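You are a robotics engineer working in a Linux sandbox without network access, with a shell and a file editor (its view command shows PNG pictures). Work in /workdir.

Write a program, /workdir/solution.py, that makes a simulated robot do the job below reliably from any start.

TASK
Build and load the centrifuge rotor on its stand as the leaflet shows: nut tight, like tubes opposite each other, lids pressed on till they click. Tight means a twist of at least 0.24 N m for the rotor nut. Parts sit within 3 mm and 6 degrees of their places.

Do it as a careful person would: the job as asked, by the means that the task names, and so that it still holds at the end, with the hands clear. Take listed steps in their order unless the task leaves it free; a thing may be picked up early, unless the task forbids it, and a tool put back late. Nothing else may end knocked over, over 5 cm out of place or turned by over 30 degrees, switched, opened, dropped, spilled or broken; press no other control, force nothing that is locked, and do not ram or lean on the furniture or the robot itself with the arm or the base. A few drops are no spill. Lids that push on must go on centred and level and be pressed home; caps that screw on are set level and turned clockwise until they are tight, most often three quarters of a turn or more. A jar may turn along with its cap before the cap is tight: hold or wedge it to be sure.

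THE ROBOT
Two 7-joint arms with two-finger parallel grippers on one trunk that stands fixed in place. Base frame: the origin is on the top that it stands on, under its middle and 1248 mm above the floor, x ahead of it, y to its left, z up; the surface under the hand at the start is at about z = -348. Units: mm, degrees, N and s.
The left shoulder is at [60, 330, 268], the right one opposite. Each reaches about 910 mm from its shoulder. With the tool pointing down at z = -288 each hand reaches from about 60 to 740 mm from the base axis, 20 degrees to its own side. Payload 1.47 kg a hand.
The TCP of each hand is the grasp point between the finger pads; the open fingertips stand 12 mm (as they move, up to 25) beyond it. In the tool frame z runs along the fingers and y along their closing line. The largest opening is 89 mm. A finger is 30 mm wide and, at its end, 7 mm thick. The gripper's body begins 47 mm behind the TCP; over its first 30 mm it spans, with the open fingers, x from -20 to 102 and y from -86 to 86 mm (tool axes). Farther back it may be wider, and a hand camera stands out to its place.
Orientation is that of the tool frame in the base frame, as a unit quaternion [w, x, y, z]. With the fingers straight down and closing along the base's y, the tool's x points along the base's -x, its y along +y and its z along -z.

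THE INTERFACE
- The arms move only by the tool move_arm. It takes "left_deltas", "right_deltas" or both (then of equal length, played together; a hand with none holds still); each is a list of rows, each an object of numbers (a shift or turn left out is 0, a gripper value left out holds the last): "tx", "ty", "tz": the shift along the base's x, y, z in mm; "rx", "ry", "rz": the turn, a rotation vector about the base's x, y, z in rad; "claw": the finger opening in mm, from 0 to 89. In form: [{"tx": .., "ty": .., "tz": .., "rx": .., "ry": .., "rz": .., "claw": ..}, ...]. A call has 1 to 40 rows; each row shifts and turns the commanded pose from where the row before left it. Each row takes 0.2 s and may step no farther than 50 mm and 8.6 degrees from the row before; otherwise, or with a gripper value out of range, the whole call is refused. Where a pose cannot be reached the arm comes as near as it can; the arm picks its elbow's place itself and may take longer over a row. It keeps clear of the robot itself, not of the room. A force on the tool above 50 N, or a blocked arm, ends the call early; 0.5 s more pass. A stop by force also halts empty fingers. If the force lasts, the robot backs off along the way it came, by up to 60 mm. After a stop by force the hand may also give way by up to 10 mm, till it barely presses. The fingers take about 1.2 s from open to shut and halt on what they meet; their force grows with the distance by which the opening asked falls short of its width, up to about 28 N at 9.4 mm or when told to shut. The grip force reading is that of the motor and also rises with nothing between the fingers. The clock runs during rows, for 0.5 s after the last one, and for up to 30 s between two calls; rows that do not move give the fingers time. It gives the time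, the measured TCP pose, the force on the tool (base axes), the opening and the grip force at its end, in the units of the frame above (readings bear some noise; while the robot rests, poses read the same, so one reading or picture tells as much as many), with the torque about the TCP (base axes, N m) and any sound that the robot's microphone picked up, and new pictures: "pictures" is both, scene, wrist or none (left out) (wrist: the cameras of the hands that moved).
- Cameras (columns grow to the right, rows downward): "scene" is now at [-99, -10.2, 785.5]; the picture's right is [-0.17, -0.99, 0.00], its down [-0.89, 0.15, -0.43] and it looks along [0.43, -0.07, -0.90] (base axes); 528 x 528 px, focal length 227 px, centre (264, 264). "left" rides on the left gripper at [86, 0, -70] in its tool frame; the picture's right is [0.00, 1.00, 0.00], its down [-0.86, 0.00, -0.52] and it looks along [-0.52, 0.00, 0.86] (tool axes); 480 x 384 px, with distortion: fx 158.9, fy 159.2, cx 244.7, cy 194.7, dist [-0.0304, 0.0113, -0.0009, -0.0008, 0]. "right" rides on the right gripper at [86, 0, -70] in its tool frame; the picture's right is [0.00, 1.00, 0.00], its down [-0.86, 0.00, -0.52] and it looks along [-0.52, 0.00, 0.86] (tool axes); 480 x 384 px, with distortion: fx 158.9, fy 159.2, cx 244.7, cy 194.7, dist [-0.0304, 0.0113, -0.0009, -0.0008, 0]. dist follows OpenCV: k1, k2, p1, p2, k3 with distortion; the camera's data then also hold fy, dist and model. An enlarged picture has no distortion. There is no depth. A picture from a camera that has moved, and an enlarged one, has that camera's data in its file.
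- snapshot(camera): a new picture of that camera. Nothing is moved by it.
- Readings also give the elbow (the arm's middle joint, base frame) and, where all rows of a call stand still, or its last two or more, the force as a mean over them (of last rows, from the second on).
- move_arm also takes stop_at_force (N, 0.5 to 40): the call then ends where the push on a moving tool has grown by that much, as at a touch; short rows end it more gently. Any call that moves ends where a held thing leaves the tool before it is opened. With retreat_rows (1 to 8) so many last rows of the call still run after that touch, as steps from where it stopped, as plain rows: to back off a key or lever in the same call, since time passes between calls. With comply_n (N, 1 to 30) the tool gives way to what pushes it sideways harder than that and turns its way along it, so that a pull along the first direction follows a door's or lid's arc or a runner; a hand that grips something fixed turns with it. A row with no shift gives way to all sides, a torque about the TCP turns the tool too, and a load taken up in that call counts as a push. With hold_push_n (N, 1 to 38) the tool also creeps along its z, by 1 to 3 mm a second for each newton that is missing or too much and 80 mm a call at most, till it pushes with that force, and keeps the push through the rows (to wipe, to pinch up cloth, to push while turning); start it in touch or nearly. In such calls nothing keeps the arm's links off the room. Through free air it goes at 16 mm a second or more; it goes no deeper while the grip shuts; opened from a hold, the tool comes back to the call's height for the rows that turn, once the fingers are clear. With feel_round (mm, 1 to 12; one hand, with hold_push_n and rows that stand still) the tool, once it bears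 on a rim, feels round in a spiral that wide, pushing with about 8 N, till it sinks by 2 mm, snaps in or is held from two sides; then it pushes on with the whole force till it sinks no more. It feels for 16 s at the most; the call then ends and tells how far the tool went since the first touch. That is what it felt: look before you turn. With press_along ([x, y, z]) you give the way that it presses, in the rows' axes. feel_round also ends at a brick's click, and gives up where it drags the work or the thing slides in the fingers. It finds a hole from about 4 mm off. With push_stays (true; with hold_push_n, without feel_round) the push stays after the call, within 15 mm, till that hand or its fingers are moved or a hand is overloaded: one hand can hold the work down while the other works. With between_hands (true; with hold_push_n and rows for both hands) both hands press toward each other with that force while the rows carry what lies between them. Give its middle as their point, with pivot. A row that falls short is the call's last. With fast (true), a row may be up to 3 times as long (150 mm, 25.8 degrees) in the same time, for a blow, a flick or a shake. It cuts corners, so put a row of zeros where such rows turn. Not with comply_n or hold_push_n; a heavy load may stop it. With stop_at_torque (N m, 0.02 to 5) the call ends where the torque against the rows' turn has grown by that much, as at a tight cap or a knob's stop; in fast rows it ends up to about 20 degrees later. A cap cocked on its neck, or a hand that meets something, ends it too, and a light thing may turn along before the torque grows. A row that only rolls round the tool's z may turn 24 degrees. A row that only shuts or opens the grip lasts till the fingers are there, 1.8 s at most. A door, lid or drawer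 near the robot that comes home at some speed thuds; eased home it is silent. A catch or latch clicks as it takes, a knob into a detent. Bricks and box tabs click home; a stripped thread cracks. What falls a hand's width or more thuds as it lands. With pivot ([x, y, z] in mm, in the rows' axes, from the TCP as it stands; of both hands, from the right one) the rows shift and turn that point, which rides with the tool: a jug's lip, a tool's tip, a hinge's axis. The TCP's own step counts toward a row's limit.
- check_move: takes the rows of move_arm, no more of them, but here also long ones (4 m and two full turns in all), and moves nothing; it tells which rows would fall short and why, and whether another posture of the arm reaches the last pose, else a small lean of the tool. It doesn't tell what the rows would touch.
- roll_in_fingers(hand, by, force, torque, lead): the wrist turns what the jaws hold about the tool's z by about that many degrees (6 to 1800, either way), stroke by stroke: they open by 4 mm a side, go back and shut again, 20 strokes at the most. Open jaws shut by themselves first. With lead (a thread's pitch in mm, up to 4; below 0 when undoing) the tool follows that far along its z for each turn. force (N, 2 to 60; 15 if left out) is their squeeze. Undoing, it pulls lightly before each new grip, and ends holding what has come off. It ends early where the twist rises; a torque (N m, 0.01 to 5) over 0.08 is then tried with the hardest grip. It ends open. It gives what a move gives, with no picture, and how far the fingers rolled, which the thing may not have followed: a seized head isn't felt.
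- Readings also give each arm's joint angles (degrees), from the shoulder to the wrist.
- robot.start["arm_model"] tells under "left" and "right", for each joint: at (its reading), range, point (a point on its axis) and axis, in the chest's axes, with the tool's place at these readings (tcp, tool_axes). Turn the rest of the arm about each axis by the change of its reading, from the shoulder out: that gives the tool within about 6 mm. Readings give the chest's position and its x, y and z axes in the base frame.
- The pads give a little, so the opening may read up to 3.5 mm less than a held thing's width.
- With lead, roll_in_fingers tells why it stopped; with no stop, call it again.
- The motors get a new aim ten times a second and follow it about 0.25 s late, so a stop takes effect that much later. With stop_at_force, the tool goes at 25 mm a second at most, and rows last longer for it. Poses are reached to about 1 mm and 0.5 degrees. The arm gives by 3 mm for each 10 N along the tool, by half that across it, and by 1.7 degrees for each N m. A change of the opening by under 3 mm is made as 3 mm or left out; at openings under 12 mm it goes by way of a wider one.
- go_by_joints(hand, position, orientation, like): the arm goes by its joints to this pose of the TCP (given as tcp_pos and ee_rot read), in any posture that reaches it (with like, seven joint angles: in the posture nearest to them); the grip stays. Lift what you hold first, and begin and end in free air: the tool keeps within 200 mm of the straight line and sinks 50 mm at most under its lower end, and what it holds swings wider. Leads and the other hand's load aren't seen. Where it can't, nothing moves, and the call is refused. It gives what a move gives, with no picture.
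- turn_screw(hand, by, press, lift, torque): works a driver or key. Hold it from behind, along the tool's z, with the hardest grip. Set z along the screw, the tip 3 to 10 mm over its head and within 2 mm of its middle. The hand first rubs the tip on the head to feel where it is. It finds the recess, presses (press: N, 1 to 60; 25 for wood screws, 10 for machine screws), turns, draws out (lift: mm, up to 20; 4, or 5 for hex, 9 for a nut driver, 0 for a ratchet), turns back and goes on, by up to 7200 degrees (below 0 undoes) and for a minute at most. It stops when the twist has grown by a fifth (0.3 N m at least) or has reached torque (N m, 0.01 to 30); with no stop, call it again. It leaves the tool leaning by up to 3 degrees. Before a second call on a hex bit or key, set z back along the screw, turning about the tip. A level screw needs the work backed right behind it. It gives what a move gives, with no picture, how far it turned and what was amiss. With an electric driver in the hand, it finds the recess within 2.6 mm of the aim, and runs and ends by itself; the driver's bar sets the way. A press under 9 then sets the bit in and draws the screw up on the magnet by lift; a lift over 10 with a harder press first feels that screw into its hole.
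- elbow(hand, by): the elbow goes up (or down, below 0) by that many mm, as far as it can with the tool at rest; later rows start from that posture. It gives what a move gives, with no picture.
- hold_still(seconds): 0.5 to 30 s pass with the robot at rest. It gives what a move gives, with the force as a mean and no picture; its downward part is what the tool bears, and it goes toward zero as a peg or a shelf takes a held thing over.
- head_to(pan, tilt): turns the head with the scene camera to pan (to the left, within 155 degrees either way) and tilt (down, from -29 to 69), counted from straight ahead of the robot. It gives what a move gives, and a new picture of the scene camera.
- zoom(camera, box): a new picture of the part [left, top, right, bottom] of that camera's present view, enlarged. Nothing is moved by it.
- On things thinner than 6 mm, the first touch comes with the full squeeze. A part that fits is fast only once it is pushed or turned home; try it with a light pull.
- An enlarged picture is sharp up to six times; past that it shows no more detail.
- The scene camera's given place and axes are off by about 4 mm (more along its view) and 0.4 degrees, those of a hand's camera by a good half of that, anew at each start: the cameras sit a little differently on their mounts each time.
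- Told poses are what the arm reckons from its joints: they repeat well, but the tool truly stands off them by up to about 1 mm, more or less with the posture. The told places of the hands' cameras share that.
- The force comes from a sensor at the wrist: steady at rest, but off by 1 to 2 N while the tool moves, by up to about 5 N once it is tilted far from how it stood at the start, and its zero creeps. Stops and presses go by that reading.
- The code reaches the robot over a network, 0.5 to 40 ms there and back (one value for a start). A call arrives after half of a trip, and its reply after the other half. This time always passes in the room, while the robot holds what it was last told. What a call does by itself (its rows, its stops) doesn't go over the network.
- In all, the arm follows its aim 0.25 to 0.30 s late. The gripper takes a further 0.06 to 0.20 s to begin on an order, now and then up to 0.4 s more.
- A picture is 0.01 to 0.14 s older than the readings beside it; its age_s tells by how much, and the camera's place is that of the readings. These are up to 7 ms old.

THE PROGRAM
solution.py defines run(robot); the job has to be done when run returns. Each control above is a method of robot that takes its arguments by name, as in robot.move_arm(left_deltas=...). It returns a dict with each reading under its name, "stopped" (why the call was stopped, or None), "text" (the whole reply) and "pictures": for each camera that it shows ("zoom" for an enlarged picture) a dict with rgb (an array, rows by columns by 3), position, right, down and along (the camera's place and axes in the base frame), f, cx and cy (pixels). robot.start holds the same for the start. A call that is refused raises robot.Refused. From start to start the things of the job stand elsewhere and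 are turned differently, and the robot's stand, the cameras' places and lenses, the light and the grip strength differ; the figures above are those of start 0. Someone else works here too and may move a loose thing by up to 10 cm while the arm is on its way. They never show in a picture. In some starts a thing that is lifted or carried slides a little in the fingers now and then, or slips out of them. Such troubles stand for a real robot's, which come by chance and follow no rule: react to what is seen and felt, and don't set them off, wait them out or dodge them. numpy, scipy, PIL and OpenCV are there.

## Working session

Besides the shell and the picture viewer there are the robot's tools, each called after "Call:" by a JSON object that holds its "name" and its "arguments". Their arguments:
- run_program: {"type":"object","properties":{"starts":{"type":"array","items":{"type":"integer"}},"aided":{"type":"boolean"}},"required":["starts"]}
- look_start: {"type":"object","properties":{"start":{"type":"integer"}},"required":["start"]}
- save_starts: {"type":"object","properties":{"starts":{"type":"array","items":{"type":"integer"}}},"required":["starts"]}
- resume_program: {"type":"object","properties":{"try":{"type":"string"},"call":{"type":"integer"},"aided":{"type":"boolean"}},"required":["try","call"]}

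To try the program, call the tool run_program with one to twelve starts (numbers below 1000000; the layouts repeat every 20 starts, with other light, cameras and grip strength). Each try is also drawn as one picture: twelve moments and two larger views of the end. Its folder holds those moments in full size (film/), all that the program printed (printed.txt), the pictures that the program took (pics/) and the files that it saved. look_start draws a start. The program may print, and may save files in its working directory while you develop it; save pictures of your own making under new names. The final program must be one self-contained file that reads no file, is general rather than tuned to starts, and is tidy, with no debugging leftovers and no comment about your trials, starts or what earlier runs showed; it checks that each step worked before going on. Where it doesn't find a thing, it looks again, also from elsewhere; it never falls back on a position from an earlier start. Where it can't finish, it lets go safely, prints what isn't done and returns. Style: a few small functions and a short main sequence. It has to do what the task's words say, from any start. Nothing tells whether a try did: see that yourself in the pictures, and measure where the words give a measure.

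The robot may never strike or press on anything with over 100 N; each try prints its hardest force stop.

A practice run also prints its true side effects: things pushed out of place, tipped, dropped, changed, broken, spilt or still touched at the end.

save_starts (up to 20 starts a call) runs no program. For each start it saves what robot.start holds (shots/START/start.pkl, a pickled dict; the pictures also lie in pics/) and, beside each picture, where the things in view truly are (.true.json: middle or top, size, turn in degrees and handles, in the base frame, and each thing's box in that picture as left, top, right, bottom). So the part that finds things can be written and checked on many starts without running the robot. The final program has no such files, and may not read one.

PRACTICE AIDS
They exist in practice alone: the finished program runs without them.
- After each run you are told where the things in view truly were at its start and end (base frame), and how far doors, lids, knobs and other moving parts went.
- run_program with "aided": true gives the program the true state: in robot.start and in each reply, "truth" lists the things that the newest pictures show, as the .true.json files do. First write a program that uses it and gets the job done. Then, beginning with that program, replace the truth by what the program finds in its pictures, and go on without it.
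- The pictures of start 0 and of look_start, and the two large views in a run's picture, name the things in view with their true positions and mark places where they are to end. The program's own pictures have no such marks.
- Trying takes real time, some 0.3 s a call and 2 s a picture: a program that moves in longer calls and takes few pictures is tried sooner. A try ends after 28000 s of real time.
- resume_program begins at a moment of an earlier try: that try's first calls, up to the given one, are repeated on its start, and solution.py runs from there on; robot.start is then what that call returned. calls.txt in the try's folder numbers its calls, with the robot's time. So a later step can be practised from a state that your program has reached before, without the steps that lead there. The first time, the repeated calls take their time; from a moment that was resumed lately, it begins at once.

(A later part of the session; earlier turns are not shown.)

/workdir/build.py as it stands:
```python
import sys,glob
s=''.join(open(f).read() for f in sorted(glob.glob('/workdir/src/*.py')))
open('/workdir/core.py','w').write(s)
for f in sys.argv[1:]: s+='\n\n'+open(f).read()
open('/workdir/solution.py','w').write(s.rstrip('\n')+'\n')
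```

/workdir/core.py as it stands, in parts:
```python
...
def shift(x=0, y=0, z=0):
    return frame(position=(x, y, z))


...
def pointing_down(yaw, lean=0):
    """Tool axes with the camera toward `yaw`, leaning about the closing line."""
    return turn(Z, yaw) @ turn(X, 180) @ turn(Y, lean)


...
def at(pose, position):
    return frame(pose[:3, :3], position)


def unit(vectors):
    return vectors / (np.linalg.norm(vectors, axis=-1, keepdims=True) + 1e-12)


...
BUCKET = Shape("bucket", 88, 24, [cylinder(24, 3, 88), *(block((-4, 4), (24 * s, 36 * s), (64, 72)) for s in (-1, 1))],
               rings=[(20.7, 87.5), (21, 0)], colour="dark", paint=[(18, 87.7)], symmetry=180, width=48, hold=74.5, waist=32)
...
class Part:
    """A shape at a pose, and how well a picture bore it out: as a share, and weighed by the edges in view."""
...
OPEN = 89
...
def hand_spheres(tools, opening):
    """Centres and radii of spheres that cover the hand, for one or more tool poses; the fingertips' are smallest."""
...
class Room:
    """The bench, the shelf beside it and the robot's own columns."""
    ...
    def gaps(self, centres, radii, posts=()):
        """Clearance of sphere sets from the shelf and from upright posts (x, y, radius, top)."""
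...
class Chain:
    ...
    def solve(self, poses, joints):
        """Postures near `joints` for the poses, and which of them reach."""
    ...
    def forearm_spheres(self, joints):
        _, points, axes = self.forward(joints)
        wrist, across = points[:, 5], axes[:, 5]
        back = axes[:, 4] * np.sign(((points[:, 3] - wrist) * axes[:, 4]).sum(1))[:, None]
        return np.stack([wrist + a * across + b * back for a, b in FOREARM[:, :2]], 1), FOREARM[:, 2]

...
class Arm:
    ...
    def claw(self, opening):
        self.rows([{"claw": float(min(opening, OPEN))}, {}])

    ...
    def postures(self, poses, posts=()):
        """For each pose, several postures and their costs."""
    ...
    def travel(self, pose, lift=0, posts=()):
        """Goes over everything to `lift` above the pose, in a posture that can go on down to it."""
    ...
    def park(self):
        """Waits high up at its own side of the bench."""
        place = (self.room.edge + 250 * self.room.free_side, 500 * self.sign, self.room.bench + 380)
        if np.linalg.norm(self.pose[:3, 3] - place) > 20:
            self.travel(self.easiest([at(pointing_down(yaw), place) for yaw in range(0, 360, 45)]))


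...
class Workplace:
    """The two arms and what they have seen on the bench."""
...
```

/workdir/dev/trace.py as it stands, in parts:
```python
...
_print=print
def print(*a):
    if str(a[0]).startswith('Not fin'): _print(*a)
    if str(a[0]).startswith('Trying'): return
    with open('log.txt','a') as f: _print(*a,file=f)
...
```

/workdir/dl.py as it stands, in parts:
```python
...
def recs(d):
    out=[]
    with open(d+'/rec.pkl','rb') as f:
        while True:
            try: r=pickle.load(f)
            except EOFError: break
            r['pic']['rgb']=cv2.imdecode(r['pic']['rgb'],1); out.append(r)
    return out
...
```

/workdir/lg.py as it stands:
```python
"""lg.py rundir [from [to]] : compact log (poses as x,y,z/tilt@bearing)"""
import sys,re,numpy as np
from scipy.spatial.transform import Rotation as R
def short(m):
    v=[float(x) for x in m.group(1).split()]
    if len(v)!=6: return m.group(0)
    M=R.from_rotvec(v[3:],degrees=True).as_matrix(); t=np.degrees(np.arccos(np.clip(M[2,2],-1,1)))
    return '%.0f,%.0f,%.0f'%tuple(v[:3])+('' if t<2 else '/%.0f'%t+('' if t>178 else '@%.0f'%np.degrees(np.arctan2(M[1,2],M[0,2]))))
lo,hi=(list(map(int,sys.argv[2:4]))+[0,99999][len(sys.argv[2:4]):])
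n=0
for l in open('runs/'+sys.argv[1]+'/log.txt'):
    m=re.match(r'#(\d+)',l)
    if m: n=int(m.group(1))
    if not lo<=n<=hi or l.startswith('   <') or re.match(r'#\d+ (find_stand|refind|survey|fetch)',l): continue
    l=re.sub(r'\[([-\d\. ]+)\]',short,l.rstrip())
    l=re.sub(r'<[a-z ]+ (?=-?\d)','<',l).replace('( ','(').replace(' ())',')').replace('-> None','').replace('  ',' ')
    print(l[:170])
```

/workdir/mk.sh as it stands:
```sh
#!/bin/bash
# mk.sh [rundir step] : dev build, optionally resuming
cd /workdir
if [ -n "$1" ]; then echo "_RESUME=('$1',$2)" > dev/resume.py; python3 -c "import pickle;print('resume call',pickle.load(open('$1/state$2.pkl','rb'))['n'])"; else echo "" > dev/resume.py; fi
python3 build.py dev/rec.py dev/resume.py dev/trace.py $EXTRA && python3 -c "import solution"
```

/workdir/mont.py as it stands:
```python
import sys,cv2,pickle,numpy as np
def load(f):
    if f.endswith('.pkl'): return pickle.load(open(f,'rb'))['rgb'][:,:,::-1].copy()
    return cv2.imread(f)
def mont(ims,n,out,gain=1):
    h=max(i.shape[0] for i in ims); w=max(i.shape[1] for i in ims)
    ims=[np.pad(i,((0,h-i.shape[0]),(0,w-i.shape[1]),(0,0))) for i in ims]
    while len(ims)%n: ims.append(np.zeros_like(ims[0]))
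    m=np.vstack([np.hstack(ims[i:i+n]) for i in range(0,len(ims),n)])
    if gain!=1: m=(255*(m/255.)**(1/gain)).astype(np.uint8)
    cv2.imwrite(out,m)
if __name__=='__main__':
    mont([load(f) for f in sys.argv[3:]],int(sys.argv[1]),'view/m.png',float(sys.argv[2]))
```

View /workdir/view/m.png

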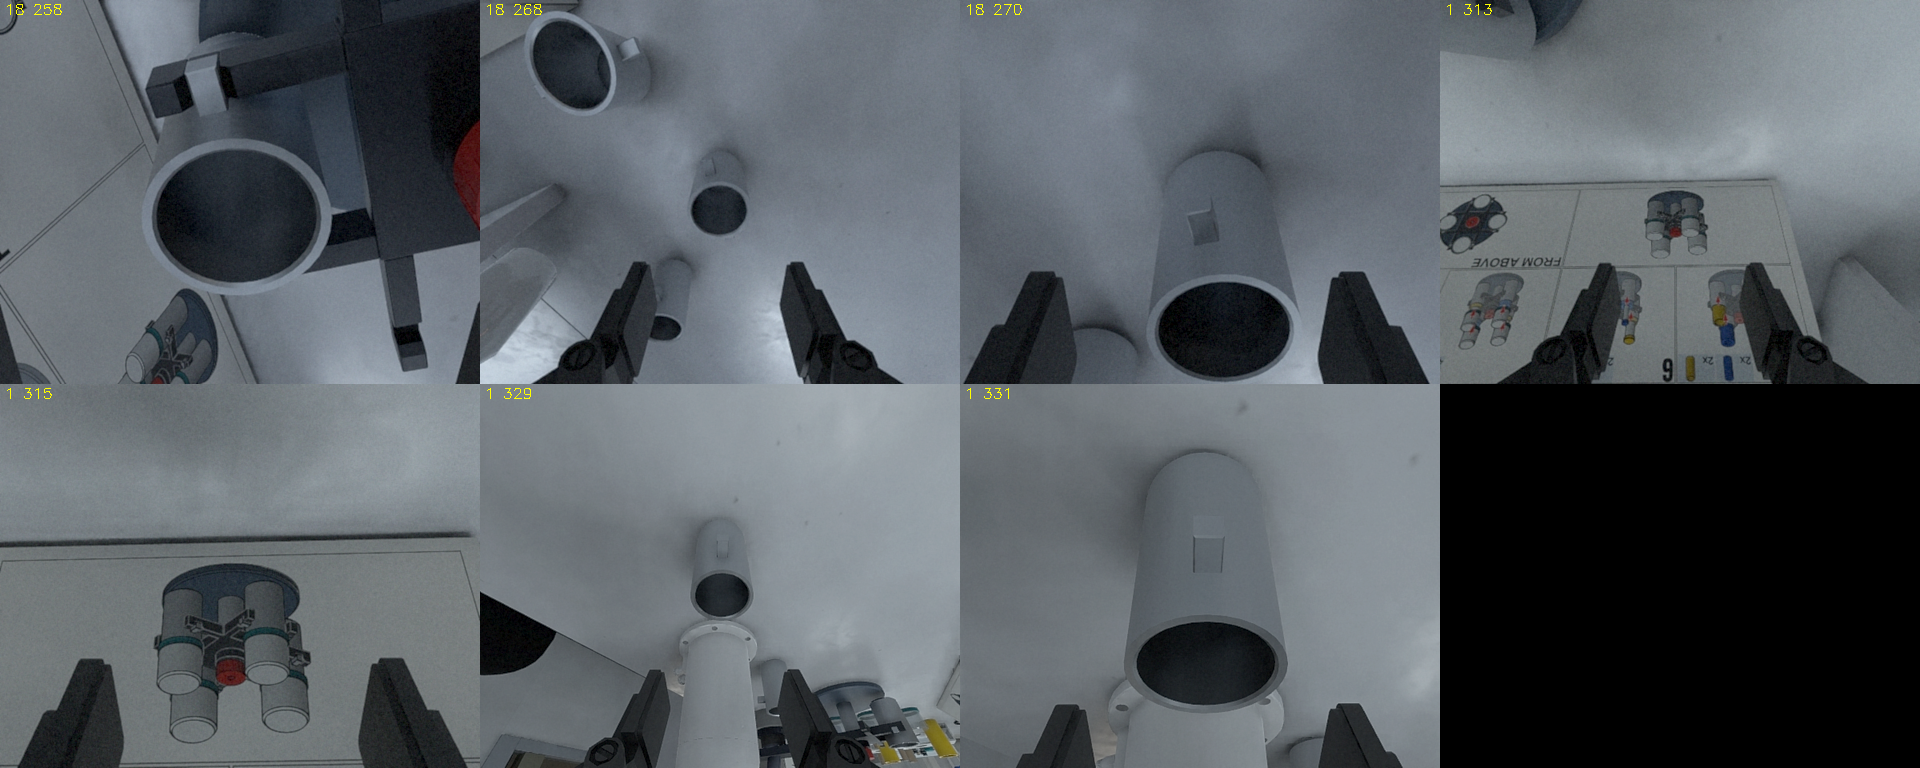

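```bash
cd /workdir && export OMP_NUM_THREADS=1 OPENBLAS_NUM_THREADS=1 && grep refused runs/018_start1/log.txt | cut -c1-200 | uniq -c | head -30; awk '$1>=336 && $1<=384' runs/018_start1/state.txt | awk '{print $1,$2,$5,$6,$7,$13,$14,$15}' | tr '\n' ';' | cut -c1-2500; echo; grep -A22 ' survey' runs/018_start1/log.txt | cut -c1-90; python3 - <<'E'
import re,glob,collections
a=collections.defaultdict(list)
for d in glob.glob('runs/018_*')+glob.glob('runs/017_*'):
    for l in open(d+'/log.txt'):
        m=re.match(r'   <([a-z ]+) \[.*r(\S+)>( extra)?',l)
        if m: a[m[1],bool(m[3])].append(float(m[2]))
for k,v in sorted(a.items()): print(k,len(v),sorted(v,reverse=k[1])[:8])
E
```

```text
      2 #342 refused go_by_joints it found no way there; nothing moved
      1 #343 refused go_by_joints it found no way there; nothing moved
      1 #344 refused go_by_joints it found no way there; nothing moved
      2 #346 refused go_by_joints it found no way there; nothing moved
      2 #347 refused go_by_joints it found no way there; nothing moved
      2 #349 refused go_by_joints it found no way there; nothing moved
      6 #350 refused go_by_joints it found no way there; nothing moved
      1 #354 refused go_by_joints it found no way there; nothing moved
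      2 #355 refused go_by_joints it found no way there; nothing moved
      3 #356 refused go_by_joints it found no way there; nothing moved
      2 #357 refused go_by_joints it found no way there; nothing moved
      8 #358 refused go_by_joints it found no way there; nothing moved
      2 #361 refused go_by_joints it found no way there; nothing moved
      1 #362 refused go_by_joints it found no way there; nothing moved
      1 #363 refused go_by_joints it found no way there; nothing moved
      3 #364 refused go_by_joints it found no way there; nothing moved
      1 #365 refused go_by_joints it found no way there; nothing moved
      1 #366 refused go_by_joints it found no way there; nothing moved
      7 #367 refused go_by_joints it found no way there; nothing moved
      4 #368 refused go_by_joints it found no way there; nothing moved
      1 #371 refused go_by_joints it found no way there; nothing moved
      3 #372 refused go_by_joints it found no way there; nothing moved
      2 #373 refused go_by_joints it found no way there; nothing moved
      2 #374 refused go_by_joints it found no way there; nothing moved
      1 #377 refused go_by_joints it found no way there; nothing moved
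      2 #378 refused go_by_joints it found no way there; nothing moved
      1 #379 refused go_by_joints it found no way there; nothing moved
      4 #380 refused go_by_joints it found no way there; nothing moved
336 go_by_joints [160.7, 465.9, 240.2] [254.2, -501.0, 380.2];337 go_by_joints [159.9, 466.0, 310.1] [254.2, -501.0, 380.2];338 go_by_joints [253.3, 499.9, 379.7] [254.2, -501.3, 380.2];339 move_arm [253.5, 499.9, 379.7] [254.2, -501.2, 380.2];340 move_arm [253.4, 500.0, 379.8] [254.2, -501.2, 380.2];341 go_by_joints [253.4, 500.1, 379.6] [426.9, -203.0, 382.3];342 go_by_joints [253.7, 499.8, 379.6] [199.4, 164.6, 357.4];343 go_by_joints [253.6, 499.8, 379.6] [179.9, 180.8, 345.2];344 go_by_joints [253.5, 499.8, 379.6] [169.7, 188.9, 339.5];345 go_by_joints [253.6, 499.9, 379.6] [195.9, 185.2, 317.3];346 go_by_joints [253.6, 499.8, 379.6] [227.4, 176.5, 319.4];347 go_by_joints [253.6, 499.8, 379.6] [200.7, 189.6, 317.1];348 move_arm [253.6, 499.8, 379.6] [200.4, 189.5, 317.0];349 go_by_joints [253.5, 499.9, 379.6] [200.5, 194.4, 371.4];350 go_by_joints [253.6, 499.8, 379.6] [180.5, 203.2, 355.0];351 move_arm [253.6, 499.8, 379.6] [180.8, 203.3, 355.2];352 go_by_joints [253.6, 499.8, 379.6] [216.9, 177.2, 365.1];353 go_by_joints [253.6, 499.8, 379.6] [251.2, 147.0, 377.6];354 go_by_joints [253.6, 499.8, 379.6] [282.9, 113.6, 389.4];355 go_by_joints [253.5, 499.9, 379.6] [199.1, 178.4, 347.3];356 go_by_joints [253.6, 499.8, 379.6] [177.0, 191.0, 338.2];357 go_by_joints [253.6, 499.8, 379.6] [161.0, 199.7, 331.1];358 move_arm [253.6, 499.8, 379.6] [161.0, 199.7, 331.1];359 move_arm [253.6, 499.8, 379.6] [161.0, 199.7, 331.1];360 move_arm [253.6, 499.8, 379.6] [161.0, 199.7, 331.1];361 go_by_joints [253.6, 499.8, 379.6] [234.7, 172.7, 367.7];362 go_by_joints [253.6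, 499.8, 379.6] [208.2, 188.0, 351.8];363 go_by_joints [253.6, 499.8, 379.6] [192.8, 195.1, 343.7];364 move_arm [253.5, 499.9, 379.6] [192.4, 195.0, 344.2];365 go_by_joints [253.6, 499.9, 379.6] [180.0, 199.9, 339.2];366 go_by_joints [253.6, 499.8, 379.6] [210.3, 169.8, 356.4];367 go_by_joints [253.5, 499.8, 379.6] [156.7, 201.0, 330.7];368 move_arm [253.6, 499.8, 379.6] [156.7, 201.0, 330.6];369 move_arm [253.6, 499.8, 379.6] [156.7, 201.0, 330.6];370 go_by_joints [253.6, 499.8, 379.6] [177.2, 196.9, 348.2];371 go_by_joints [253.6, 499.8, 379.6] [208.4, 188.6, 372.2];372 go_by_joints [253.5, 499.9, 379.6] [163.2, 209.5, 337.1];373 go_by_joints [253.7, 499.8, 379.5] [238.6, 203.4, 314.2];374 go_by_joints [253.6, 499.8, 379.6] [206.4, 211.1, 310.4];375 move_arm [253.6, 499.8, 379.6] [206.4, 211.1, 310.5];376 go_by_joints [253.6, 499.9, 379.6] [222.2, 205.2, 332.0];377 go_by_joints [253.6, 499.8, 379.6

#145 survey () -> None 
   <bucket [160.93 466.78  -0.03   0.     0.   145.23] r0.77>
   <bucket [246.94 407.58  -0.44   0.     0.     5.45] r0.55>
   <bucket [395.8  119.81  -0.36   0.     0.   129.98] r0.31>
   <bucket [371.16 365.45  -0.23   0.     0.   169.84] r0.79>
   <lid [ 314.96 -194.37   -0.47    0.      0.      0.  ] r0.45>
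   <lid [ 208.43 -243.69   -0.44    0.      0.      0.  ] r0.36>
   <lid [ 139.72 -148.85   -0.48    0.      0.      0.  ] r0.66>
   <lid [ 226.66 -158.69   -0.47    0.      0.      0.  ] r0.64>
   <nut [348.19 480.67  -0.33   0.     0.     0.  ] r0.78>
   <slim adapter [ 123.14 -229.58   -0.77    0.      0.      0.  ] r0.50>
   <slim adapter [ 458.37 -285.09   -0.76    0.      0.      0.  ] r0.56>
   <slim tube [ 275.35 -405.87    4.59    0.      0.      0.  ] r0.78>
   <slim tube [ 387.67 -405.49    4.59    0.      0.      0.  ] r0.57>
   <wide adapter [ 238.04 -336.27   -0.87    0.      0.      0.  ] r0.57>
   <wide adapter [ 367.02 -330.12   -0.62    0.      0.      0.  ] r0.55>
   <wide tube [ 218.26 -488.06   -0.7     0.      0.      0.  ] r0.64>
   <wide tube [ 298.49 -493.25   -0.54    0.      0.      0.  ] r0.61>
   <yoke [258.11 210.9   -0.97   0.     0.     0.22] r0.71>
== step 0 yoke at call 145
#159 approach ( right <yoke [258.11 210.9   -0.97   0.     0.     0.22] r0.71> [  0.     0
#161 fetch ( (<yoke [258.11 210.9   -0.97   0.     0.     0.22] r0.71>) [yoke]) -> right <
#170 look_at_held (right) -> None <yoke [  -0.51    1.39   19.93 -127.4  -126.88   -0.32] 
('bucket', False) 80 [0.31, 0.4, 0.41, 0.46, 0.52, 0.53, 0.54, 0.54]
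('bucket', True) 21 [0.31, 0.29, 0.28, 0.28, 0.27, 0.27, 0.27, 0.27]
('lid', False) 79 [0.27, 0.28, 0.32, 0.34, 0.36, 0.36, 0.36, 0.36]
('nut', False) 20 [0.73, 0.74, 0.74, 0.75, 0.75, 0.77, 0.78, 0.78]
('slim adapter', False) 38 [0.37, 0.42, 0.45, 0.5, 0.5, 0.5, 0.52, 0.52]
('slim tube', False) 40 [0.44, 0.45, 0.46, 0.47, 0.48, 0.49, 0.5, 0.5]
('slim tube', True) 2 [0.34, 0.26]
('wide adapter', False) 36 [0.46, 0.47, 0.48, 0.49, 0.49, 0.5, 0.51, 0.51]
('wide tube', False) 40 [0.44, 0.45, 0.49, 0.5, 0.53, 0.54, 0.55, 0.55]
('wide tube', True) 5 [0.56, 0.56, 0.42, 0.38, 0.29]
('yoke', False) 20 [0.59, 0.61, 0.64, 0.66, 0.67, 0.67, 0.68, 0.69]
('yoke', True) 1 [0.27]
```

View /workdir/runs/018_start1/film.png

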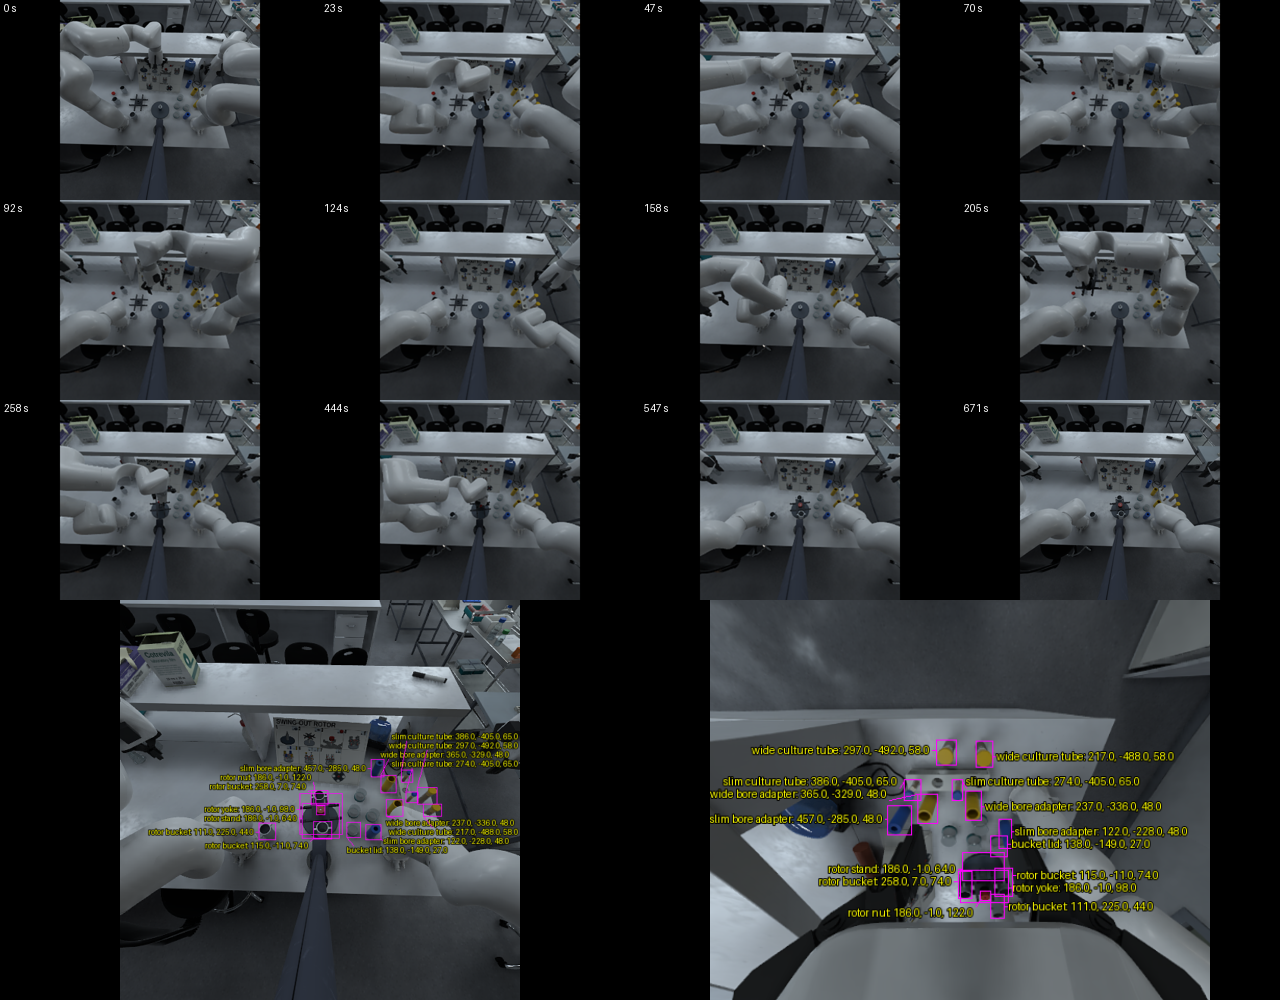

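```bash
cd /workdir && export OMP_NUM_THREADS=1 OPENBLAS_NUM_THREADS=1
cat > dev/probe.py <<'E'
def _rows(a,b):
    way=b[:3,3]-a[:3,3]; spin=Rotation.from_matrix(b[:3,:3]@a[:3,:3].T).as_rotvec(); n=int(max(np.linalg.norm(way)/20,np.linalg.norm(spin)/0.14))+1
    return [dict(zip(("tx","ty","tz","rx","ry","rz"),(np.r_[way,spin]/n).tolist()))]*n
def _run(robot):
    place=Workplace(robot); L,R=place.arms; raw=robot.r
    part=Part(BUCKET,shift(111,225,0)); away=unit(np.array([51,-105,0.]))
    def probe(arm,tag):
        for yaw,lean in ((-64,0),(-64,-10),(-64,-20),(-64,-30),(-30,-20)):
            tool=at(pointing_down(yaw,lean),[111,225,99]); mid=shift(*(away*50+[30,0,110]))@tool
            try: arm.travel(shift(*(away*110+[90,0,210]))@tool)
            except Setback as e: _print(tag,yaw,lean,'travel',e); continue
            rows=_rows(arm.pose,mid)+_rows(mid,shift(z=60)@tool)+_rows(shift(z=60)@tool,tool)
            r=raw.check_move(**{arm.side+'_deltas':rows}); _print(tag,yaw,lean,len(rows),np.degrees(arm.joints).round(),r['text'][:330].replace('\n',' | '))
    L.park(); _print('L parked',np.degrees(L.joints).round()); R.claw(64); probe(R,'R')
    L.travel(at(pointing_down(90),[100,780,400])); _print('L out',np.degrees(L.joints).round()); probe(R,'Rout')
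    R.park(); L.claw(64); probe(L,'L')
E
EXTRA=dev/probe.py ./mk.sh runs/018_start1 4
```

```text
resume call 298
```

Call:
{"name": "resume_program", "arguments": {"try": "018_start1", "call": 298, "aided": true}}

```text
start 1: the program ran to its end; ended at 602 s after 67 calls; force stops 0; side effects: none; picture: runs/019_start1/film.png
truly, at the start (base frame, mm): rotor stand middle [186.0, -1.0, 64.0], turned -83.0 degrees; rotor yoke middle [257.0, 210.0, 14.0], turned -90.0 degrees; wide bore adapter middle [237.0, -336.0, 48.0], turned -176.0 degrees; wide culture tube middle [217.0, -488.0, 58.0], turned 121.0 degrees; rotor bucket middle [111.0, 225.0, 44.0], turned -119.0 degrees; slim bore adapter middle [122.0, -228.0, 48.0], turned 61.0 degrees; slim culture tube middle [274.0, -405.0, 65.0], turned -90.0 degrees; rotor bucket middle [370.0, 365.0, 44.0], turned 170.0 degrees; wide bore adapter middle [365.0, -329.0, 48.0], turned 27.0 degrees; wide culture tube middle [297.0, -492.0, 58.0], turned 29.0 degrees; rotor bucket middle [247.0, 407.0, 44.0], turned 5.0 degrees; slim bore adapter middle [457.0, -285.0, 48.0], turned -53.0 degrees; slim culture tube middle [386.0, -405.0, 65.0], turned -90.0 degrees; rotor nut middle [349.0, 480.0, 10.0], turned -111.0 degrees; bucket lid middle [138.0, -149.0, 27.0], turned -75.0 degrees; bucket lid middle [208.0, -243.0, 27.0], turned 111.0 degrees
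truly, at the end (base frame, mm): rotor stand middle [186.0, -1.0, 64.0], turned -83.0 degrees; rotor yoke middle [186.0, -1.0, 98.0], turned -83.0 degrees; rotor bucket middle [160.0, 467.0, 44.0], turned 144.0 degrees; wide bore adapter middle [237.0, -336.0, 48.0], turned -176.0 degrees; wide culture tube middle [217.0, -488.0, 58.0], turned 121.0 degrees; rotor bucket middle [111.0, 225.0, 44.0], turned -119.0 degrees; slim bore adapter middle [122.0, -228.0, 48.0], turned 61.0 degrees; slim culture tube middle [274.0, -405.0, 65.0], turned -90.0 degrees; rotor bucket middle [258.0, 7.0, 74.0], turned 6.0 degrees; wide bore adapter middle [365.0, -329.0, 48.0], turned 27.0 degrees; wide culture tube middle [297.0, -492.0, 58.0], turned 29.0 degrees; rotor bucket middle [115.0, -11.0, 74.0], turned 6.0 degrees; slim bore adapter middle [457.0, -285.0, 48.0], turned -53.0 degrees; slim culture tube middle [386.0, -405.0, 65.0], turned -90.0 degrees; rotor nut middle [186.0, -1.0, 122.0], turned 113.0 degrees; bucket lid middle [138.0, -149.0, 27.0], turned -75.0 degrees
rt: row 9, 10, 11, 12, 13, 14, 15, 16, 17 (row 9: the arm would meet the other arm; short by 8.0 mm and 0.0 degrees; no clear posture reaches the last pose from here; it does with the tool turned by [13.0, -27.0, -5.0] degrees about the base axes)
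R -64 -20 17 [ 50.  -7.  10. 115.  20.  61. 116.] right hand would fall short: row 10, 11, 12, 13, 14, 15, 16, 17 (row 10: the arm would meet the other arm; short by 8.0 mm and 0.0 degrees; no clear posture reaches the last pose from here; it does with the tool turned by [5.0, 14.0, 4.0] degrees about the base axes)
R -64 -30 17 [ 50. -10.   7. 121.  33.  57. 106.] right hand would fall short: row 11, 12, 13 (row 11: the arm would meet the other arm; short by 6.0 mm and 0.0 degrees; another posture of the arm reaches the last pose)
R -30 -20 17 [ 50.   2.   8. 103.  21.  76.  84.] right hand would fall short: row 10, 11, 12, 13, 14, 15, 16, 17 (row 10: the arm would meet the other arm; short by 6.0 mm and 0.0 degrees; no clear posture reaches the last pose from here; it does with the tool turned by [7.0, 13.0, 0.0] degrees about the base axes)
L out [-84.  -4.  -1.  93.  -0.  91.   5.]
Rout -64 0 17 [ 56.   3.  12. 100.  -1.  77. 132.] right hand would fall short: row 11, 12, 13 (row 11: the arm would meet the other arm; short by 3.0 mm and 0.0 degrees; no clear posture reaches the last pose from here; it does with the tool turned by [5.0, 14.0, 0.0] degrees about the base axes)
Rout -64 -10 17 [ 54.  -3.  10. 108.   9.  68. 125.] right hand would fall short: row 13 (row 13: the arm would meet the other arm; short by 6.0 mm and 0.0 degrees; another posture of the arm reaches the last pose)
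Rout -64 -20 17 [ 52.  -6.   8. 115.  20.  61. 116.] every row is in reach
Rout -64 -30 17 [ 52. -10.   5. 121.  32.  56. 106.] every row is in reach
Rout -30 -20 17 [ 53.   2.   6. 103.  20.  76.  83.] every row is in reach
L -64 0 17 [ 46. -40.   1. 138.   0.  82. -17.] left hand would fall short: row 13, 15, 16, 17 (row 13: the arm would meet the robot's body; short by 9.0 mm and 0.0 degrees; no clear posture reaches the last pose from here; it does with the tool turned by [5.0, 14.0, 0.0] degrees about the base axes)
L -64 -10 17 [ 46. -31.   3. 131.  -1.  90. -16.] every row is in reach
L -64 -20 17 [ 46. -22.   5. 124.  -3.  98. -15.] every row is in reach
L -64 -30 17 [ 46. -14.   6. 118.  -5. 106. -13.] every row is in reach
L -30 -20 17 [ 38. -22.   4. 124.   6.  98.  11.] every row is in reach
calls 350 real 76 cpu 1
```

```bash
cd /workdir && export OMP_NUM_THREADS=1 OPENBLAS_NUM_THREADS=1 && python3 - <<'E'
from dl import *
d=pickle.load(open('runs/018_start1/state4.pkl','rb'))
class Rb: start=d['start']
room=Room(**d['room'])
for side in ('left','right'):
    a=Arm(Rb,side); a.room=room; print(side,np.degrees(a.chain.limits).round(), np.degrees(a.joints).round())
    for yaw,lean in ((-64,0),(-64,-10),(-64,-20),(-30,-20),(-100,-20),(116,20)):
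        tool=at(pointing_down(yaw,lean),[111,225,99]); q,c=a.postures([tool]); i=c[0].argmin()
        seeds=np.array([a.joints,*a.chain.seeds(tool)]); j,ok=a.chain.solve(tool,seeds)
        print(' ',yaw,lean,c[0].round(1),np.degrees(q[0,i]).round(),ok.astype(int),'hand',room.gaps(*hand_spheres(tool,OPEN),room.columns).round(),'fore',room.gaps(*a.chain.forearm_spheres(q[0,i:i+1]),room.columns).round().T)
E
```

```text
left [[-175. -116. -175.   -3. -175.  -95. -175.]
 [ 175.  118.  175.  181.  175.  178.  175.]] [  28.    4.    8.  106.   -0.   71. -144.]
  -64 0 [inf inf inf inf inf inf] [  50. -110.   32.  175.   30.  105.  -19.] [0 0 0 0 1 1] hand [309.  -0. 406. 137.] fore [[442.  14. 501. 171.]]
  -64 -10 [inf inf inf inf inf inf] [ 40. -80.  35. 175.  31.  88. -25.] [0 0 0 0 0 0] hand [304.  16. 395. 129.] fore [[384.  19. 427. 106.]]
  -64 -20 [inf inf inf inf inf inf] [ 38. -56.  31. 175.  22.  79. -20.] [0 0 0 0 0 0] hand [300.  34. 386. 121.] fore [[338.  17. 402.  96.]]
  -30 -20 [inf inf inf inf inf inf] [ 30. -58.  26. 175.  25.  80.   1.] [0 0 0 0 0 0] hand [272.  26. 410. 114.] fore [[315.  18. 418. 123.]]
  -100 -20 [inf inf inf inf inf inf] [ 49. -63.  38. 175.  22.  79. -44.] [0 0 0 0 0 0] hand [306.  25. 368.  79.] fore [[382.  18. 407.  87.]]
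  116 20 [inf inf inf inf inf inf] [  78.  -52.  -17.  175.  -12.   75. -169.] [0 0 0 0 0 0] hand [300. -17. 386. 121.] fore [[293.  23. 436. 137.]]
right [[-175. -116. -175.   -3. -175.  -95. -175.]
 [ 175.  118.  175.  181.  175.  178.  175.]] [-60. -27.  41. 132.  19.  70. 151.]
  -64 0 [inf inf inf inf inf inf] [-40. -53. 108. 102.  55.  68. 115.] [1 0 1 0 1 1] hand [309.  -0. 406. 137.] fore [[367.  43. 271. -44.]]
  -64 -10 [inf inf inf inf inf inf] [-36. -51. 106. 110.  66.  62. 107.] [1 0 1 0 1 1] hand [304.  16. 395. 129.] fore [[360.  69. 253. -51.]]
  -64 -20 [inf inf inf inf inf 9.7] [  73.   40.    8.   82. -169.  -43.  -44.] [1 0 1 0 1 1] hand [300.  34. 386. 121.] fore [[252.  34. 301.  57.]]
  -30 -20 [ inf  inf  6.8  6.5  6.5 10.5] [  90.   53.  -30.   68. -132.  -67. -100.] [1 0 1 1 1 1] hand [272.  26. 410. 114.] fore [[200.  61. 322.  63.]]
  -100 -20 [ inf  inf  inf  inf 11.9  inf] [ 68.  38.  29.  89. 147. -41.  31.] [1 0 1 1 1 1] hand [306.  25. 368.  79.] fore [[354.  18. 290.  16.]]
  116 20 [inf inf inf inf inf inf] [-30. -68.  93. 117.  92.  76. 169.] [0 1 1 1 1 0] hand [300. -17. 386. 121.] fore [[356.  91. 246. -59.]]
```

```bash
cd /workdir && export OMP_NUM_THREADS=1 OPENBLAS_NUM_THREADS=1 && python3 lg.py 018_start5 280 1160 | grep -vE 'refused|look_at_held|measure' | cut -c1-135; python3 - <<'E'
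from dl import *
last=None
for r in recs('runs/018_start5'):
    if r['truth']:
        T=[(tuple(t['centre']),t['tilt']) for t in r['truth'] if t['name']=='rotor bucket' and t['tilt']>5]
        if T and T!=last: print(r['n'],T); last=T
E
grep -B3 -A1 'wide tube.*extra' runs/018_*/log.txt runs/017_*/log.txt | grep -E 'wide' | cut -c1-110
```

```text
#288 approach (right <271,-445,-347 r0.76> 0,0,97/180) -> <271,-445,-348 r0.67>
#291 !! the bucket slipped out of the fingers
#304 !! the bucket is not where it was
#315 !! the bucket is not where it was
#325 suspects ( bucket) -> (<249,148,-348 r0.28> <235,150,-348 r0.28> <92,308,-324/90@160 r0.22> <351,138,-324/90@-130 r0.13> <292,151,
#341 examine (<249,148,-348 r0.28>) ()
#355 examine (<235,150,-348 r0.28>) ()
#362 suspects ( bucket) -> (<531,-4,-260/180 r0.37> <248,147,-348 r0.36> <237,147,-348 r0.35> <246,413,-324/90@0 r0.33>)
#378 examine (<531,-4,-260/180 r0.37>) (<527,10,-348 r0.64>)
#393 examine (<246,413,-324/90@0 r0.33>) (<265,454,-343 r0.61>)
#400 suspects ( bucket) -> (<281,-10,-348 r0.44> <264,425,-324/90@0 r0.26> <269,148,-348 r0.25> <435,444,-260/180 r0.24>)
#413 examine (<281,-10,-348 r0.44>) ()
#428 examine (<264,425,-324/90@0 r0.26>) (<265,454,-343 r0.61>)
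#435 suspects ( bucket) -> (<236,175,-348 r0.26> <185,409,-348 r0.25> <131,492,-324/90@-180 r0.25> <158,480,-260/180 r0.23>)
#449 examine (<236,175,-348 r0.26>) ()
#457 !! the left arm finds no way to [ 84. 409. -132.]
#457 examine (<185,409,-348 r0.25>) ()
#468 suspects ( bucket) -> (<189,3,-348 r0.36> <459,169,-260/180 r0.31> <236,-62,-348 r0.25> <9,-256,-324/90@0 r0.15> <92,-340,-324/90@
#475 !! the right arm finds no way to [ 90.  3. -132.]
#475 examine (<189,3,-348 r0.36>) ()
#491 examine (<459,169,-260/180 r0.31>) ()
#500 suspects ( bucket) -> (<213,438,-348 r0.38> <269,422,-324/90@0 r0.24> <445,125,-348 r0.22> <215,404,-348 r0.21>)
#506 !! the left arm finds no way to [ 113. 438. -132.]
#506 examine (<213,438,-348 r0.38>) (<265,454,-343 r0.61>)
#521 examine (<445,125,-348 r0.22>) ()
#530 suspects ( bucket) -> (<185,-0,-348 r0.34> <268,-54,-348 r0.27> <408,-69,-324/90@150 r0.21> <311,161,-260/180 r0.19> <304,94,-260/
#543 examine (<268,-54,-348 r0.27>) ()
#558 examine (<408,-69,-324/90@150 r0.21>) ()
#567 suspects ( bucket) -> (<458,-36,-324/90@60 r0.24> <776,71,-324/90@-90 r0.21> <448,116,-324/90@-40 r0.20> <513,427,-324/90@100 r0.1
#580 examine (<458,-36,-324/90@60 r0.24>) (<527,10,-348 r0.64>)
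#595 examine (<776,71,-324/90@-90 r0.21>) ()
#601 suspects ( bucket) -> (<447,424,-324/90@-180 r0.26> <453,458,-260/180 r0.26> <316,419,-324/90@0 r0.22> <447,133,-324/90@-50 r0.21>
#614 examine (<447,424,-324/90@-180 r0.26>) (<377,454,-343 r0.60>)
#628 examine (<453,458,-260/180 r0.26>) ()
#636 suspects ( bucket) -> (<494,-6,-324/90@-140 r0.26> <424,278,-324/90@-110 r0.18> <448,116,-324/90@-50 r0.16> <756,-283,-348 r0.13> 
#650 examine (<494,-6,-324/90@-140 r0.26>) ()
#667 examine (<424,278,-324/90@-110 r0.18>) (<456,237,-348 r0.57> <356,236,-348 r0.53>)
#680 suspects ( bucket) -> (<189,448,-348 r0.28> <165,491,-324/90@-170 r0.28> <180,508,-324/90@-70 r0.27> <151,600,-324/90@-90 r0.26>)
#688 !! the left arm finds no way to [ 89. 448. -132.]
#688 examine (<189,448,-348 r0.28>) ()
#688 !! the left arm finds no way to [ 23. 466. -152.]
#695 examine (<165,491,-324/90@-170 r0.28>) ()
#705 suspects ( bucket) -> (<232,-82,-348 r0.29> <139,-556,-324/90@40 r0.28> <309,-50,-348 r0.19> <210,-457,-348 r0.18>)
#722 examine (<232,-82,-348 r0.29>) ()
#739 examine (<139,-556,-324/90@40 r0.28>) (<219,-492,-323/91@-143 r0.37>)
#755 approach (right <210,-232,-349 r0.62> 0,0,101/160@120) -> <209,-230,-349 r0.56>
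#771 lower_into_seat (right [bucket] 383,-37,-319) -> short -0.3
== step 5 bucket at call 775
#789 approach (right <219,-492,-323/91@-143 r0.37> -9,-2,25/54@10) -> <218,-491,-324/90@-143 r0.43>
#804 put_down (right 384,-332,-324/90@-120 ) 
#821 approach (right <384,-332,-324/90@-120 r1.00> 9,2,39/125@-169) -> <385,-332,-324/90@-120 r0.63>
#829 !! the bucket slipped out of the fingers
#833 suspects ( bucket) -> (<180,-608,-324/90@-10 r0.32> <246,-667,-260/180 r0.29> <92,-352,-324/90@40 r0.13> <164,-225,-348 r0.13>)
#846 examine (<180,-608,-324/90@-10 r0.32>) ()
#860 examine (<246,-667,-260/180 r0.29>) ()
#866 suspects ( bucket) -> (<200,-663,-260/180 r0.33> <476,-9,-324/90@-130 r0.21> <344,-55,-348 r0.20> <441,-60,-348 r0.20>)
#872 !! the right arm finds no way to [ 100. -663. -132.]
#872 examine (<200,-663,-260/180 r0.33>) ()
#888 examine (<476,-9,-324/90@-130 r0.21>) ()
#896 suspects ( bucket) -> (<239,-87,-348 r0.27> <308,-51,-348 r0.21> <457,-36,-324/90@-150 r0.20> <326,-74,-348 r0.18> <296,-22,-324/9
#911 examine (<239,-87,-348 r0.27>) ()
#925 examine (<308,-51,-348 r0.21>) ()
#931 suspects ( bucket) -> (<161,-658,-324/90@0 r0.48> <246,-666,-260/180 r0.20> <299,-653,-324/90@130 r0.18> <286,-636,-348 r0.18>)
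#937 !! the right arm finds no way to [ 105. -658. -152.]
#937 examine (<161,-658,-324/90@0 r0.48>) (<263,-669,-324/91@-179 r0.42>)
#949 approach (right <263,-669,-324/91@-179 r0.42> -10,-1,27/64@7) -> <263,-668,-323/90@-180 r0.36>
#966 put_down (right 362,-326,-324/90@-90 ) 
#984 approach (right <362,-326,-324/90@-90 r1.00> -10,-1,37/115@7) -> <363,-326,-324/90@-90 r0.66>
#999 !! the bucket slipped out of the fingers
#1007 suspects ( bucket) -> (<321,-485,-260/180 r0.25> <256,-94,-348 r0.23> <312,-463,-260/180 r0.23> <330,-456,-348 r0.23>)
#1021 examine (<321,-485,-260/180 r0.25>) ()
#1037 examine (<256,-94,-348 r0.23>) ()
#1043 suspects ( bucket) -> (<292,-566,-324/90@70 r0.54> <320,-488,-260/180 r0.28> <440,-60,-348 r0.23> <420,-56,-348 r0.22>)
#1057 examine (<292,-566,-324/90@70 r0.54>) (<294,-550,-324/90@76 r0.69>)
#1071 approach (right <294,-550,-324/90@76 r0.69> -7,6,39/125@-37) -> <293,-549,-324/90@76 r0.66>
#1087 put_down (right 307,-329,-348 ) 
#1104 approach (right <307,-329,-348 r1.00> 0,0,97/180) -> <306,-329,-348 r0.66>
#1118 lower_into_seat (right [bucket] 382,106,-319) -> short -0.3
== step 6 slim adapter at call 1122
#1137 approach (left <486,365,-348 r0.70> 0,0,110/180) -> <485,365,-349 r0.72>
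#1151 lower_into_seat (left [slim adapter] 314,33,-315) -> short 1.0
== step 7 slim adapter at call 1155
302 [((185.0, -518.0, -324.0), 90)]
800 [((363.0, -369.0, -186.0), 90)]
817 [((365.0, -371.0, -324.0), 90)]
833 [((221.0, -670.0, -324.0), 90)]
962 [((362.0, -367.0, -186.0), 90)]
980 [((365.0, -370.0, -324.0), 90)]
1007 [((306.0, -507.0, -324.0), 90)]
runs/018_start15/log.txt-   <wide adapter [ 200.2   539.33 -348.31    0.      0.      0.  ] r0.66>
runs/018_start15/log.txt-   <wide tube [ 638.09  347.12 -348.27    0.      0.      0.  ] r0.66>
runs/018_start15/log.txt-   <wide tube [ 433.32  175.07 -348.31    0.      0.      0.  ] r0.67>
runs/018_start15/log.txt:   <wide tube [ 370.05  217.31 -348.25    0.      0.      0.  ] r0.56> extra
runs/018_start18/log.txt-   <wide adapter [ 385.47  506.86 -349.04    0.      0.      0.  ] r0.58>
runs/018_start18/log.txt:   <wide tube [ 562.72  497.27 -348.73    0.      0.      0.  ] r0.42> extra
runs/018_start18/log.txt-   <wide tube [ 324.86  219.84 -348.8     0.      0.      0.  ] r0.64>
runs/018_start5/log.txt-   <wide adapter [ 486.49  539.8  -348.23    0.      0.      0.  ] r0.61>
runs/018_start5/log.txt-   <wide tube [ 567.28  537.79 -347.87    0.      0.      0.  ] r0.66>
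runs/018_start5/log.txt-   <wide tube [ 295.72  522.75 -347.92    0.      0.      0.  ] r0.58>
runs/018_start5/log.txt:   <wide tube [ 357.89  271.49 -347.75    0.      0.      0.  ] r0.29> extra
runs/018_start8/log.txt-   <wide adapter [ 424.96  375.68 -348.94    0.      0.      0.  ] r0.53>
runs/018_start8/log.txt-   <wide tube [ 417.11  317.92 -348.76    0.      0.      0.  ] r0.60>
runs/018_start8/log.txt-   <wide tube [ 231.2   334.12 -348.74    0.      0.      0.  ] r0.49>
runs/018_start8/log.txt:   <wide tube [ 356.94  537.03 -348.78    0.      0.      0.  ] r0.38> extra
runs/017_start15/log.txt-   <wide adapter [ 200.43  538.42 -348.01    0.      0.      0.  ] r0.65>
runs/017_start15/log.txt-   <wide tube [ 638.34  347.6  -347.86    0.      0.      0.  ] r0.65>
runs/017_start15/log.txt-   <wide tube [ 433.61  175.07 -347.88    0.      0.      0.  ] r0.64>
runs/017_start15/log.txt:   <wide tube [ 370.58  217.54 -347.81    0.      0.      0.  ] r0.56> extra
```

```bash
cd /workdir && export OMP_NUM_THREADS=1 OPENBLAS_NUM_THREADS=1 && awk '$1>=821 && $1<=829 || $1>=984 && $1<=999 || $1>=1072 && $1<=1087' runs/018_start5/state.txt | awk '$2!="zoom"{print $1,$2,$3,$4,$13,$14,$15,$16,$17,$18,$19,$20}'; python3 lg.py 018_start5 984 1090 | grep held;  python3 show.py runs/018_start5 4 800 962 990-998 1078-1086
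```

```text
821 move_arm approach 1322.2 [365.3, -364.2, -315.2] 62.4 0.2 [0.7, -0.1, -1.3]
822 move_arm fetch 1323.7 [365.7, -364.1, -315.1] 48.0 27.0 [0.5, -0.2, -1.1]
823 move_arm fetch 1325.8 [365.7, -364.2, -245.0] 48.0 27.5 [0.5, 0.1, -2.6]
824 go_by_joints put_down 1327.3 [365.7, -364.1, -184.6] 48.0 27.5 [1.0, 0.2, -2.7]
825 go_by_joints put_down 1328.5 [365.3, -363.9, -111.2] 48.0 27.6 [0.5, 0.0, -2.7]
826 go_by_joints put_down 1329.7 [365.5, -364.0, -37.9] 48.0 27.5 [0.8, 0.0, -2.5]
827 go_by_joints put_down 1331.6 [400.2, -351.4, -28.5] 48.0 27.7 [0.6, 0.0, -2.9]
828 go_by_joints put_down 1333.5 [397.8, -354.6, -29.1] 48.0 27.4 [0.4, 0.3, -2.8]
829 go_by_joints put_down 1335.4 [369.2, -375.3, -36.7] 15.6 1.5 [0.3, -0.2, -1.6]
984 move_arm approach 1555.1 [363.6, -363.0, -313.9] 64.8 0.0 [0.5, 0.0, -1.6]
985 move_arm fetch 1557.0 [363.3, -362.9, -313.8] 48.0 27.1 [0.0, -0.2, -0.7]
986 move_arm fetch 1559.1 [362.6, -362.8, -243.1] 48.0 27.6 [0.6, -0.2, -3.2]
987 go_by_joints put_down 1560.6 [362.3, -363.1, -184.8] 48.0 27.2 [0.4, -0.5, -3.2]
988 go_by_joints put_down 1561.6 [362.3, -362.7, -111.6] 48.0 27.7 [0.6, -0.1, -3.1]
989 go_by_joints put_down 1562.7 [362.5, -362.6, -38.0] 47.6 26.9 [0.5, -0.4, -3.0]
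990 go_by_joints put_down 1564.2 [391.2, -321.5, -11.8] 47.6 27.6 [0.8, -0.1, -3.2]
991 go_by_joints put_down 1565.6 [427.2, -240.5, 51.6] 47.6 27.1 [0.7, -0.5, -3.0]
992 go_by_joints put_down 1567.1 [368.9, -241.9, -36.7] 47.6 27.5 [0.6, 0.0, -3.1]
993 go_by_joints put_down 1568.7 [385.1, -310.9, -38.0] 47.6 27.0 [0.5, 0.1, -3.0]
994 go_by_joints put_down 1569.7 [385.2, -311.1, -106.0] 47.6 27.1 [0.5, 0.0, -3.0]
995 go_by_joints put_down 1570.6 [384.9, -311.5, -173.8] 47.6 27.5 [0.6, -0.5, -3.0]
996 move_arm put_down 1571.4 [384.8, -310.2, -172.8] 47.6 27.0 [0.9, 0.0, -2.7]
998 move_arm put_down 1572.2 [385.6, -311.7, -171.7] 47.6 27.3 [0.8, 0.1, -2.7]
999 move_arm put_down 1575.1 [386.1, -311.8, -233.7] 26.4 1.4 [0.8, 0.4, -1.7]
1072 move_arm fetch 1688.5 [303.1, -510.9, -314.9] 48.0 27.3 [0.3, 0.0, -1.2]
1073 move_arm fetch 1690.6 [303.8, -510.9, -244.5] 48.0 27.4 [0.5, -0.1, -2.9]
1074 go_by_joints put_down 1692.1 [303.9, -511.0, -184.4] 48.0 26.9 [0.7, 0.1, -2.6]
1075 go_by_joints put_down 1693.2 [310.3, -510.8, -111.0] 48.0 27.3 [0.5, 0.0, -3.1]
1076 go_by_joints put_down 1694.3 [315.9, -510.7, -37.5] 48.0 26.9 [0.6, 0.0, -2.8]
1077 go_by_joints put_down 1696.2 [375.1, -444.1, -20.9] 48.0 27.5 [0.3, -0.2, -2.9]
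1078 go_by_joints put_down 1697.9 [453.1, -381.7, 27.0] 48.0 27.5 [0.4, -0.2, -3.1]
1079 go_by_joints put_down 1699.3 [316.3, -337.3, -38.0] 48.0 27.1 [0.1, -0.1, -3.2]
1080 go_by_joints put_down 1700.3 [312.8, -336.7, -104.9] 48.0 27.0 [0.2, 0.1, -3.5]
1081 go_by_joints put_down 1701.2 [310.6, -336.5, -171.4] 48.0 27.2 [0.0, 0.3, -3.4]
1082 move_arm put_down 1702.0 [309.8, -337.8, -170.7] 48.0 27.1 [0.0, 0.0, -3.2]
1084 move_arm put_down 1702.8 [311.5, -337.4, -170.7] 48.0 26.7 [0.2, 0.0, -3.1]
1085 move_arm put_down 1709.4 [311.8, -336.7, -308.8] 48.0 27.4 [0.2, -0.3, -1.4]
1086 move_arm put_down 1710.7 [311.8, -336.7, -308.8] 62.4 0.0 [0.3, -0.3, -1.8]
1087 move_arm put_down 1712.0 [327.9, -370.3, -282.4] 62.4 0.0 [0.0, 0.1, -2.0]
#997 look_at_held (right) <-29,1,25/115@-0 r0.63>
#999  move_arm: stopped in row 13 (right hand): the held thing left the tool; the commanded pose is now the measured one
#1083 look_at_held (right) <-26,-0,30/125@-0 r0.54>
800 look_at_held tcp [ 371.  -354.1 -175.9] yaw 59.9 rotor bucket [363.0, -369.0, -186.0] -28.0 90
962 look_at_held tcp [ 361.6 -352.1 -174.4] yaw 89.5 rotor bucket [362.0, -367.0, -186.0] 4.0 90
997 look_at_held tcp [ 384.8 -310.2 -172.8] yaw -107.2 rotor bucket [382.0, -320.0, -165.0] 62.0 0
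1083 look_at_held tcp [ 309.8 -337.8 -170.7] yaw 114.0 rotor bucket [306.0, -329.0, -166.0] 148.0 1
```

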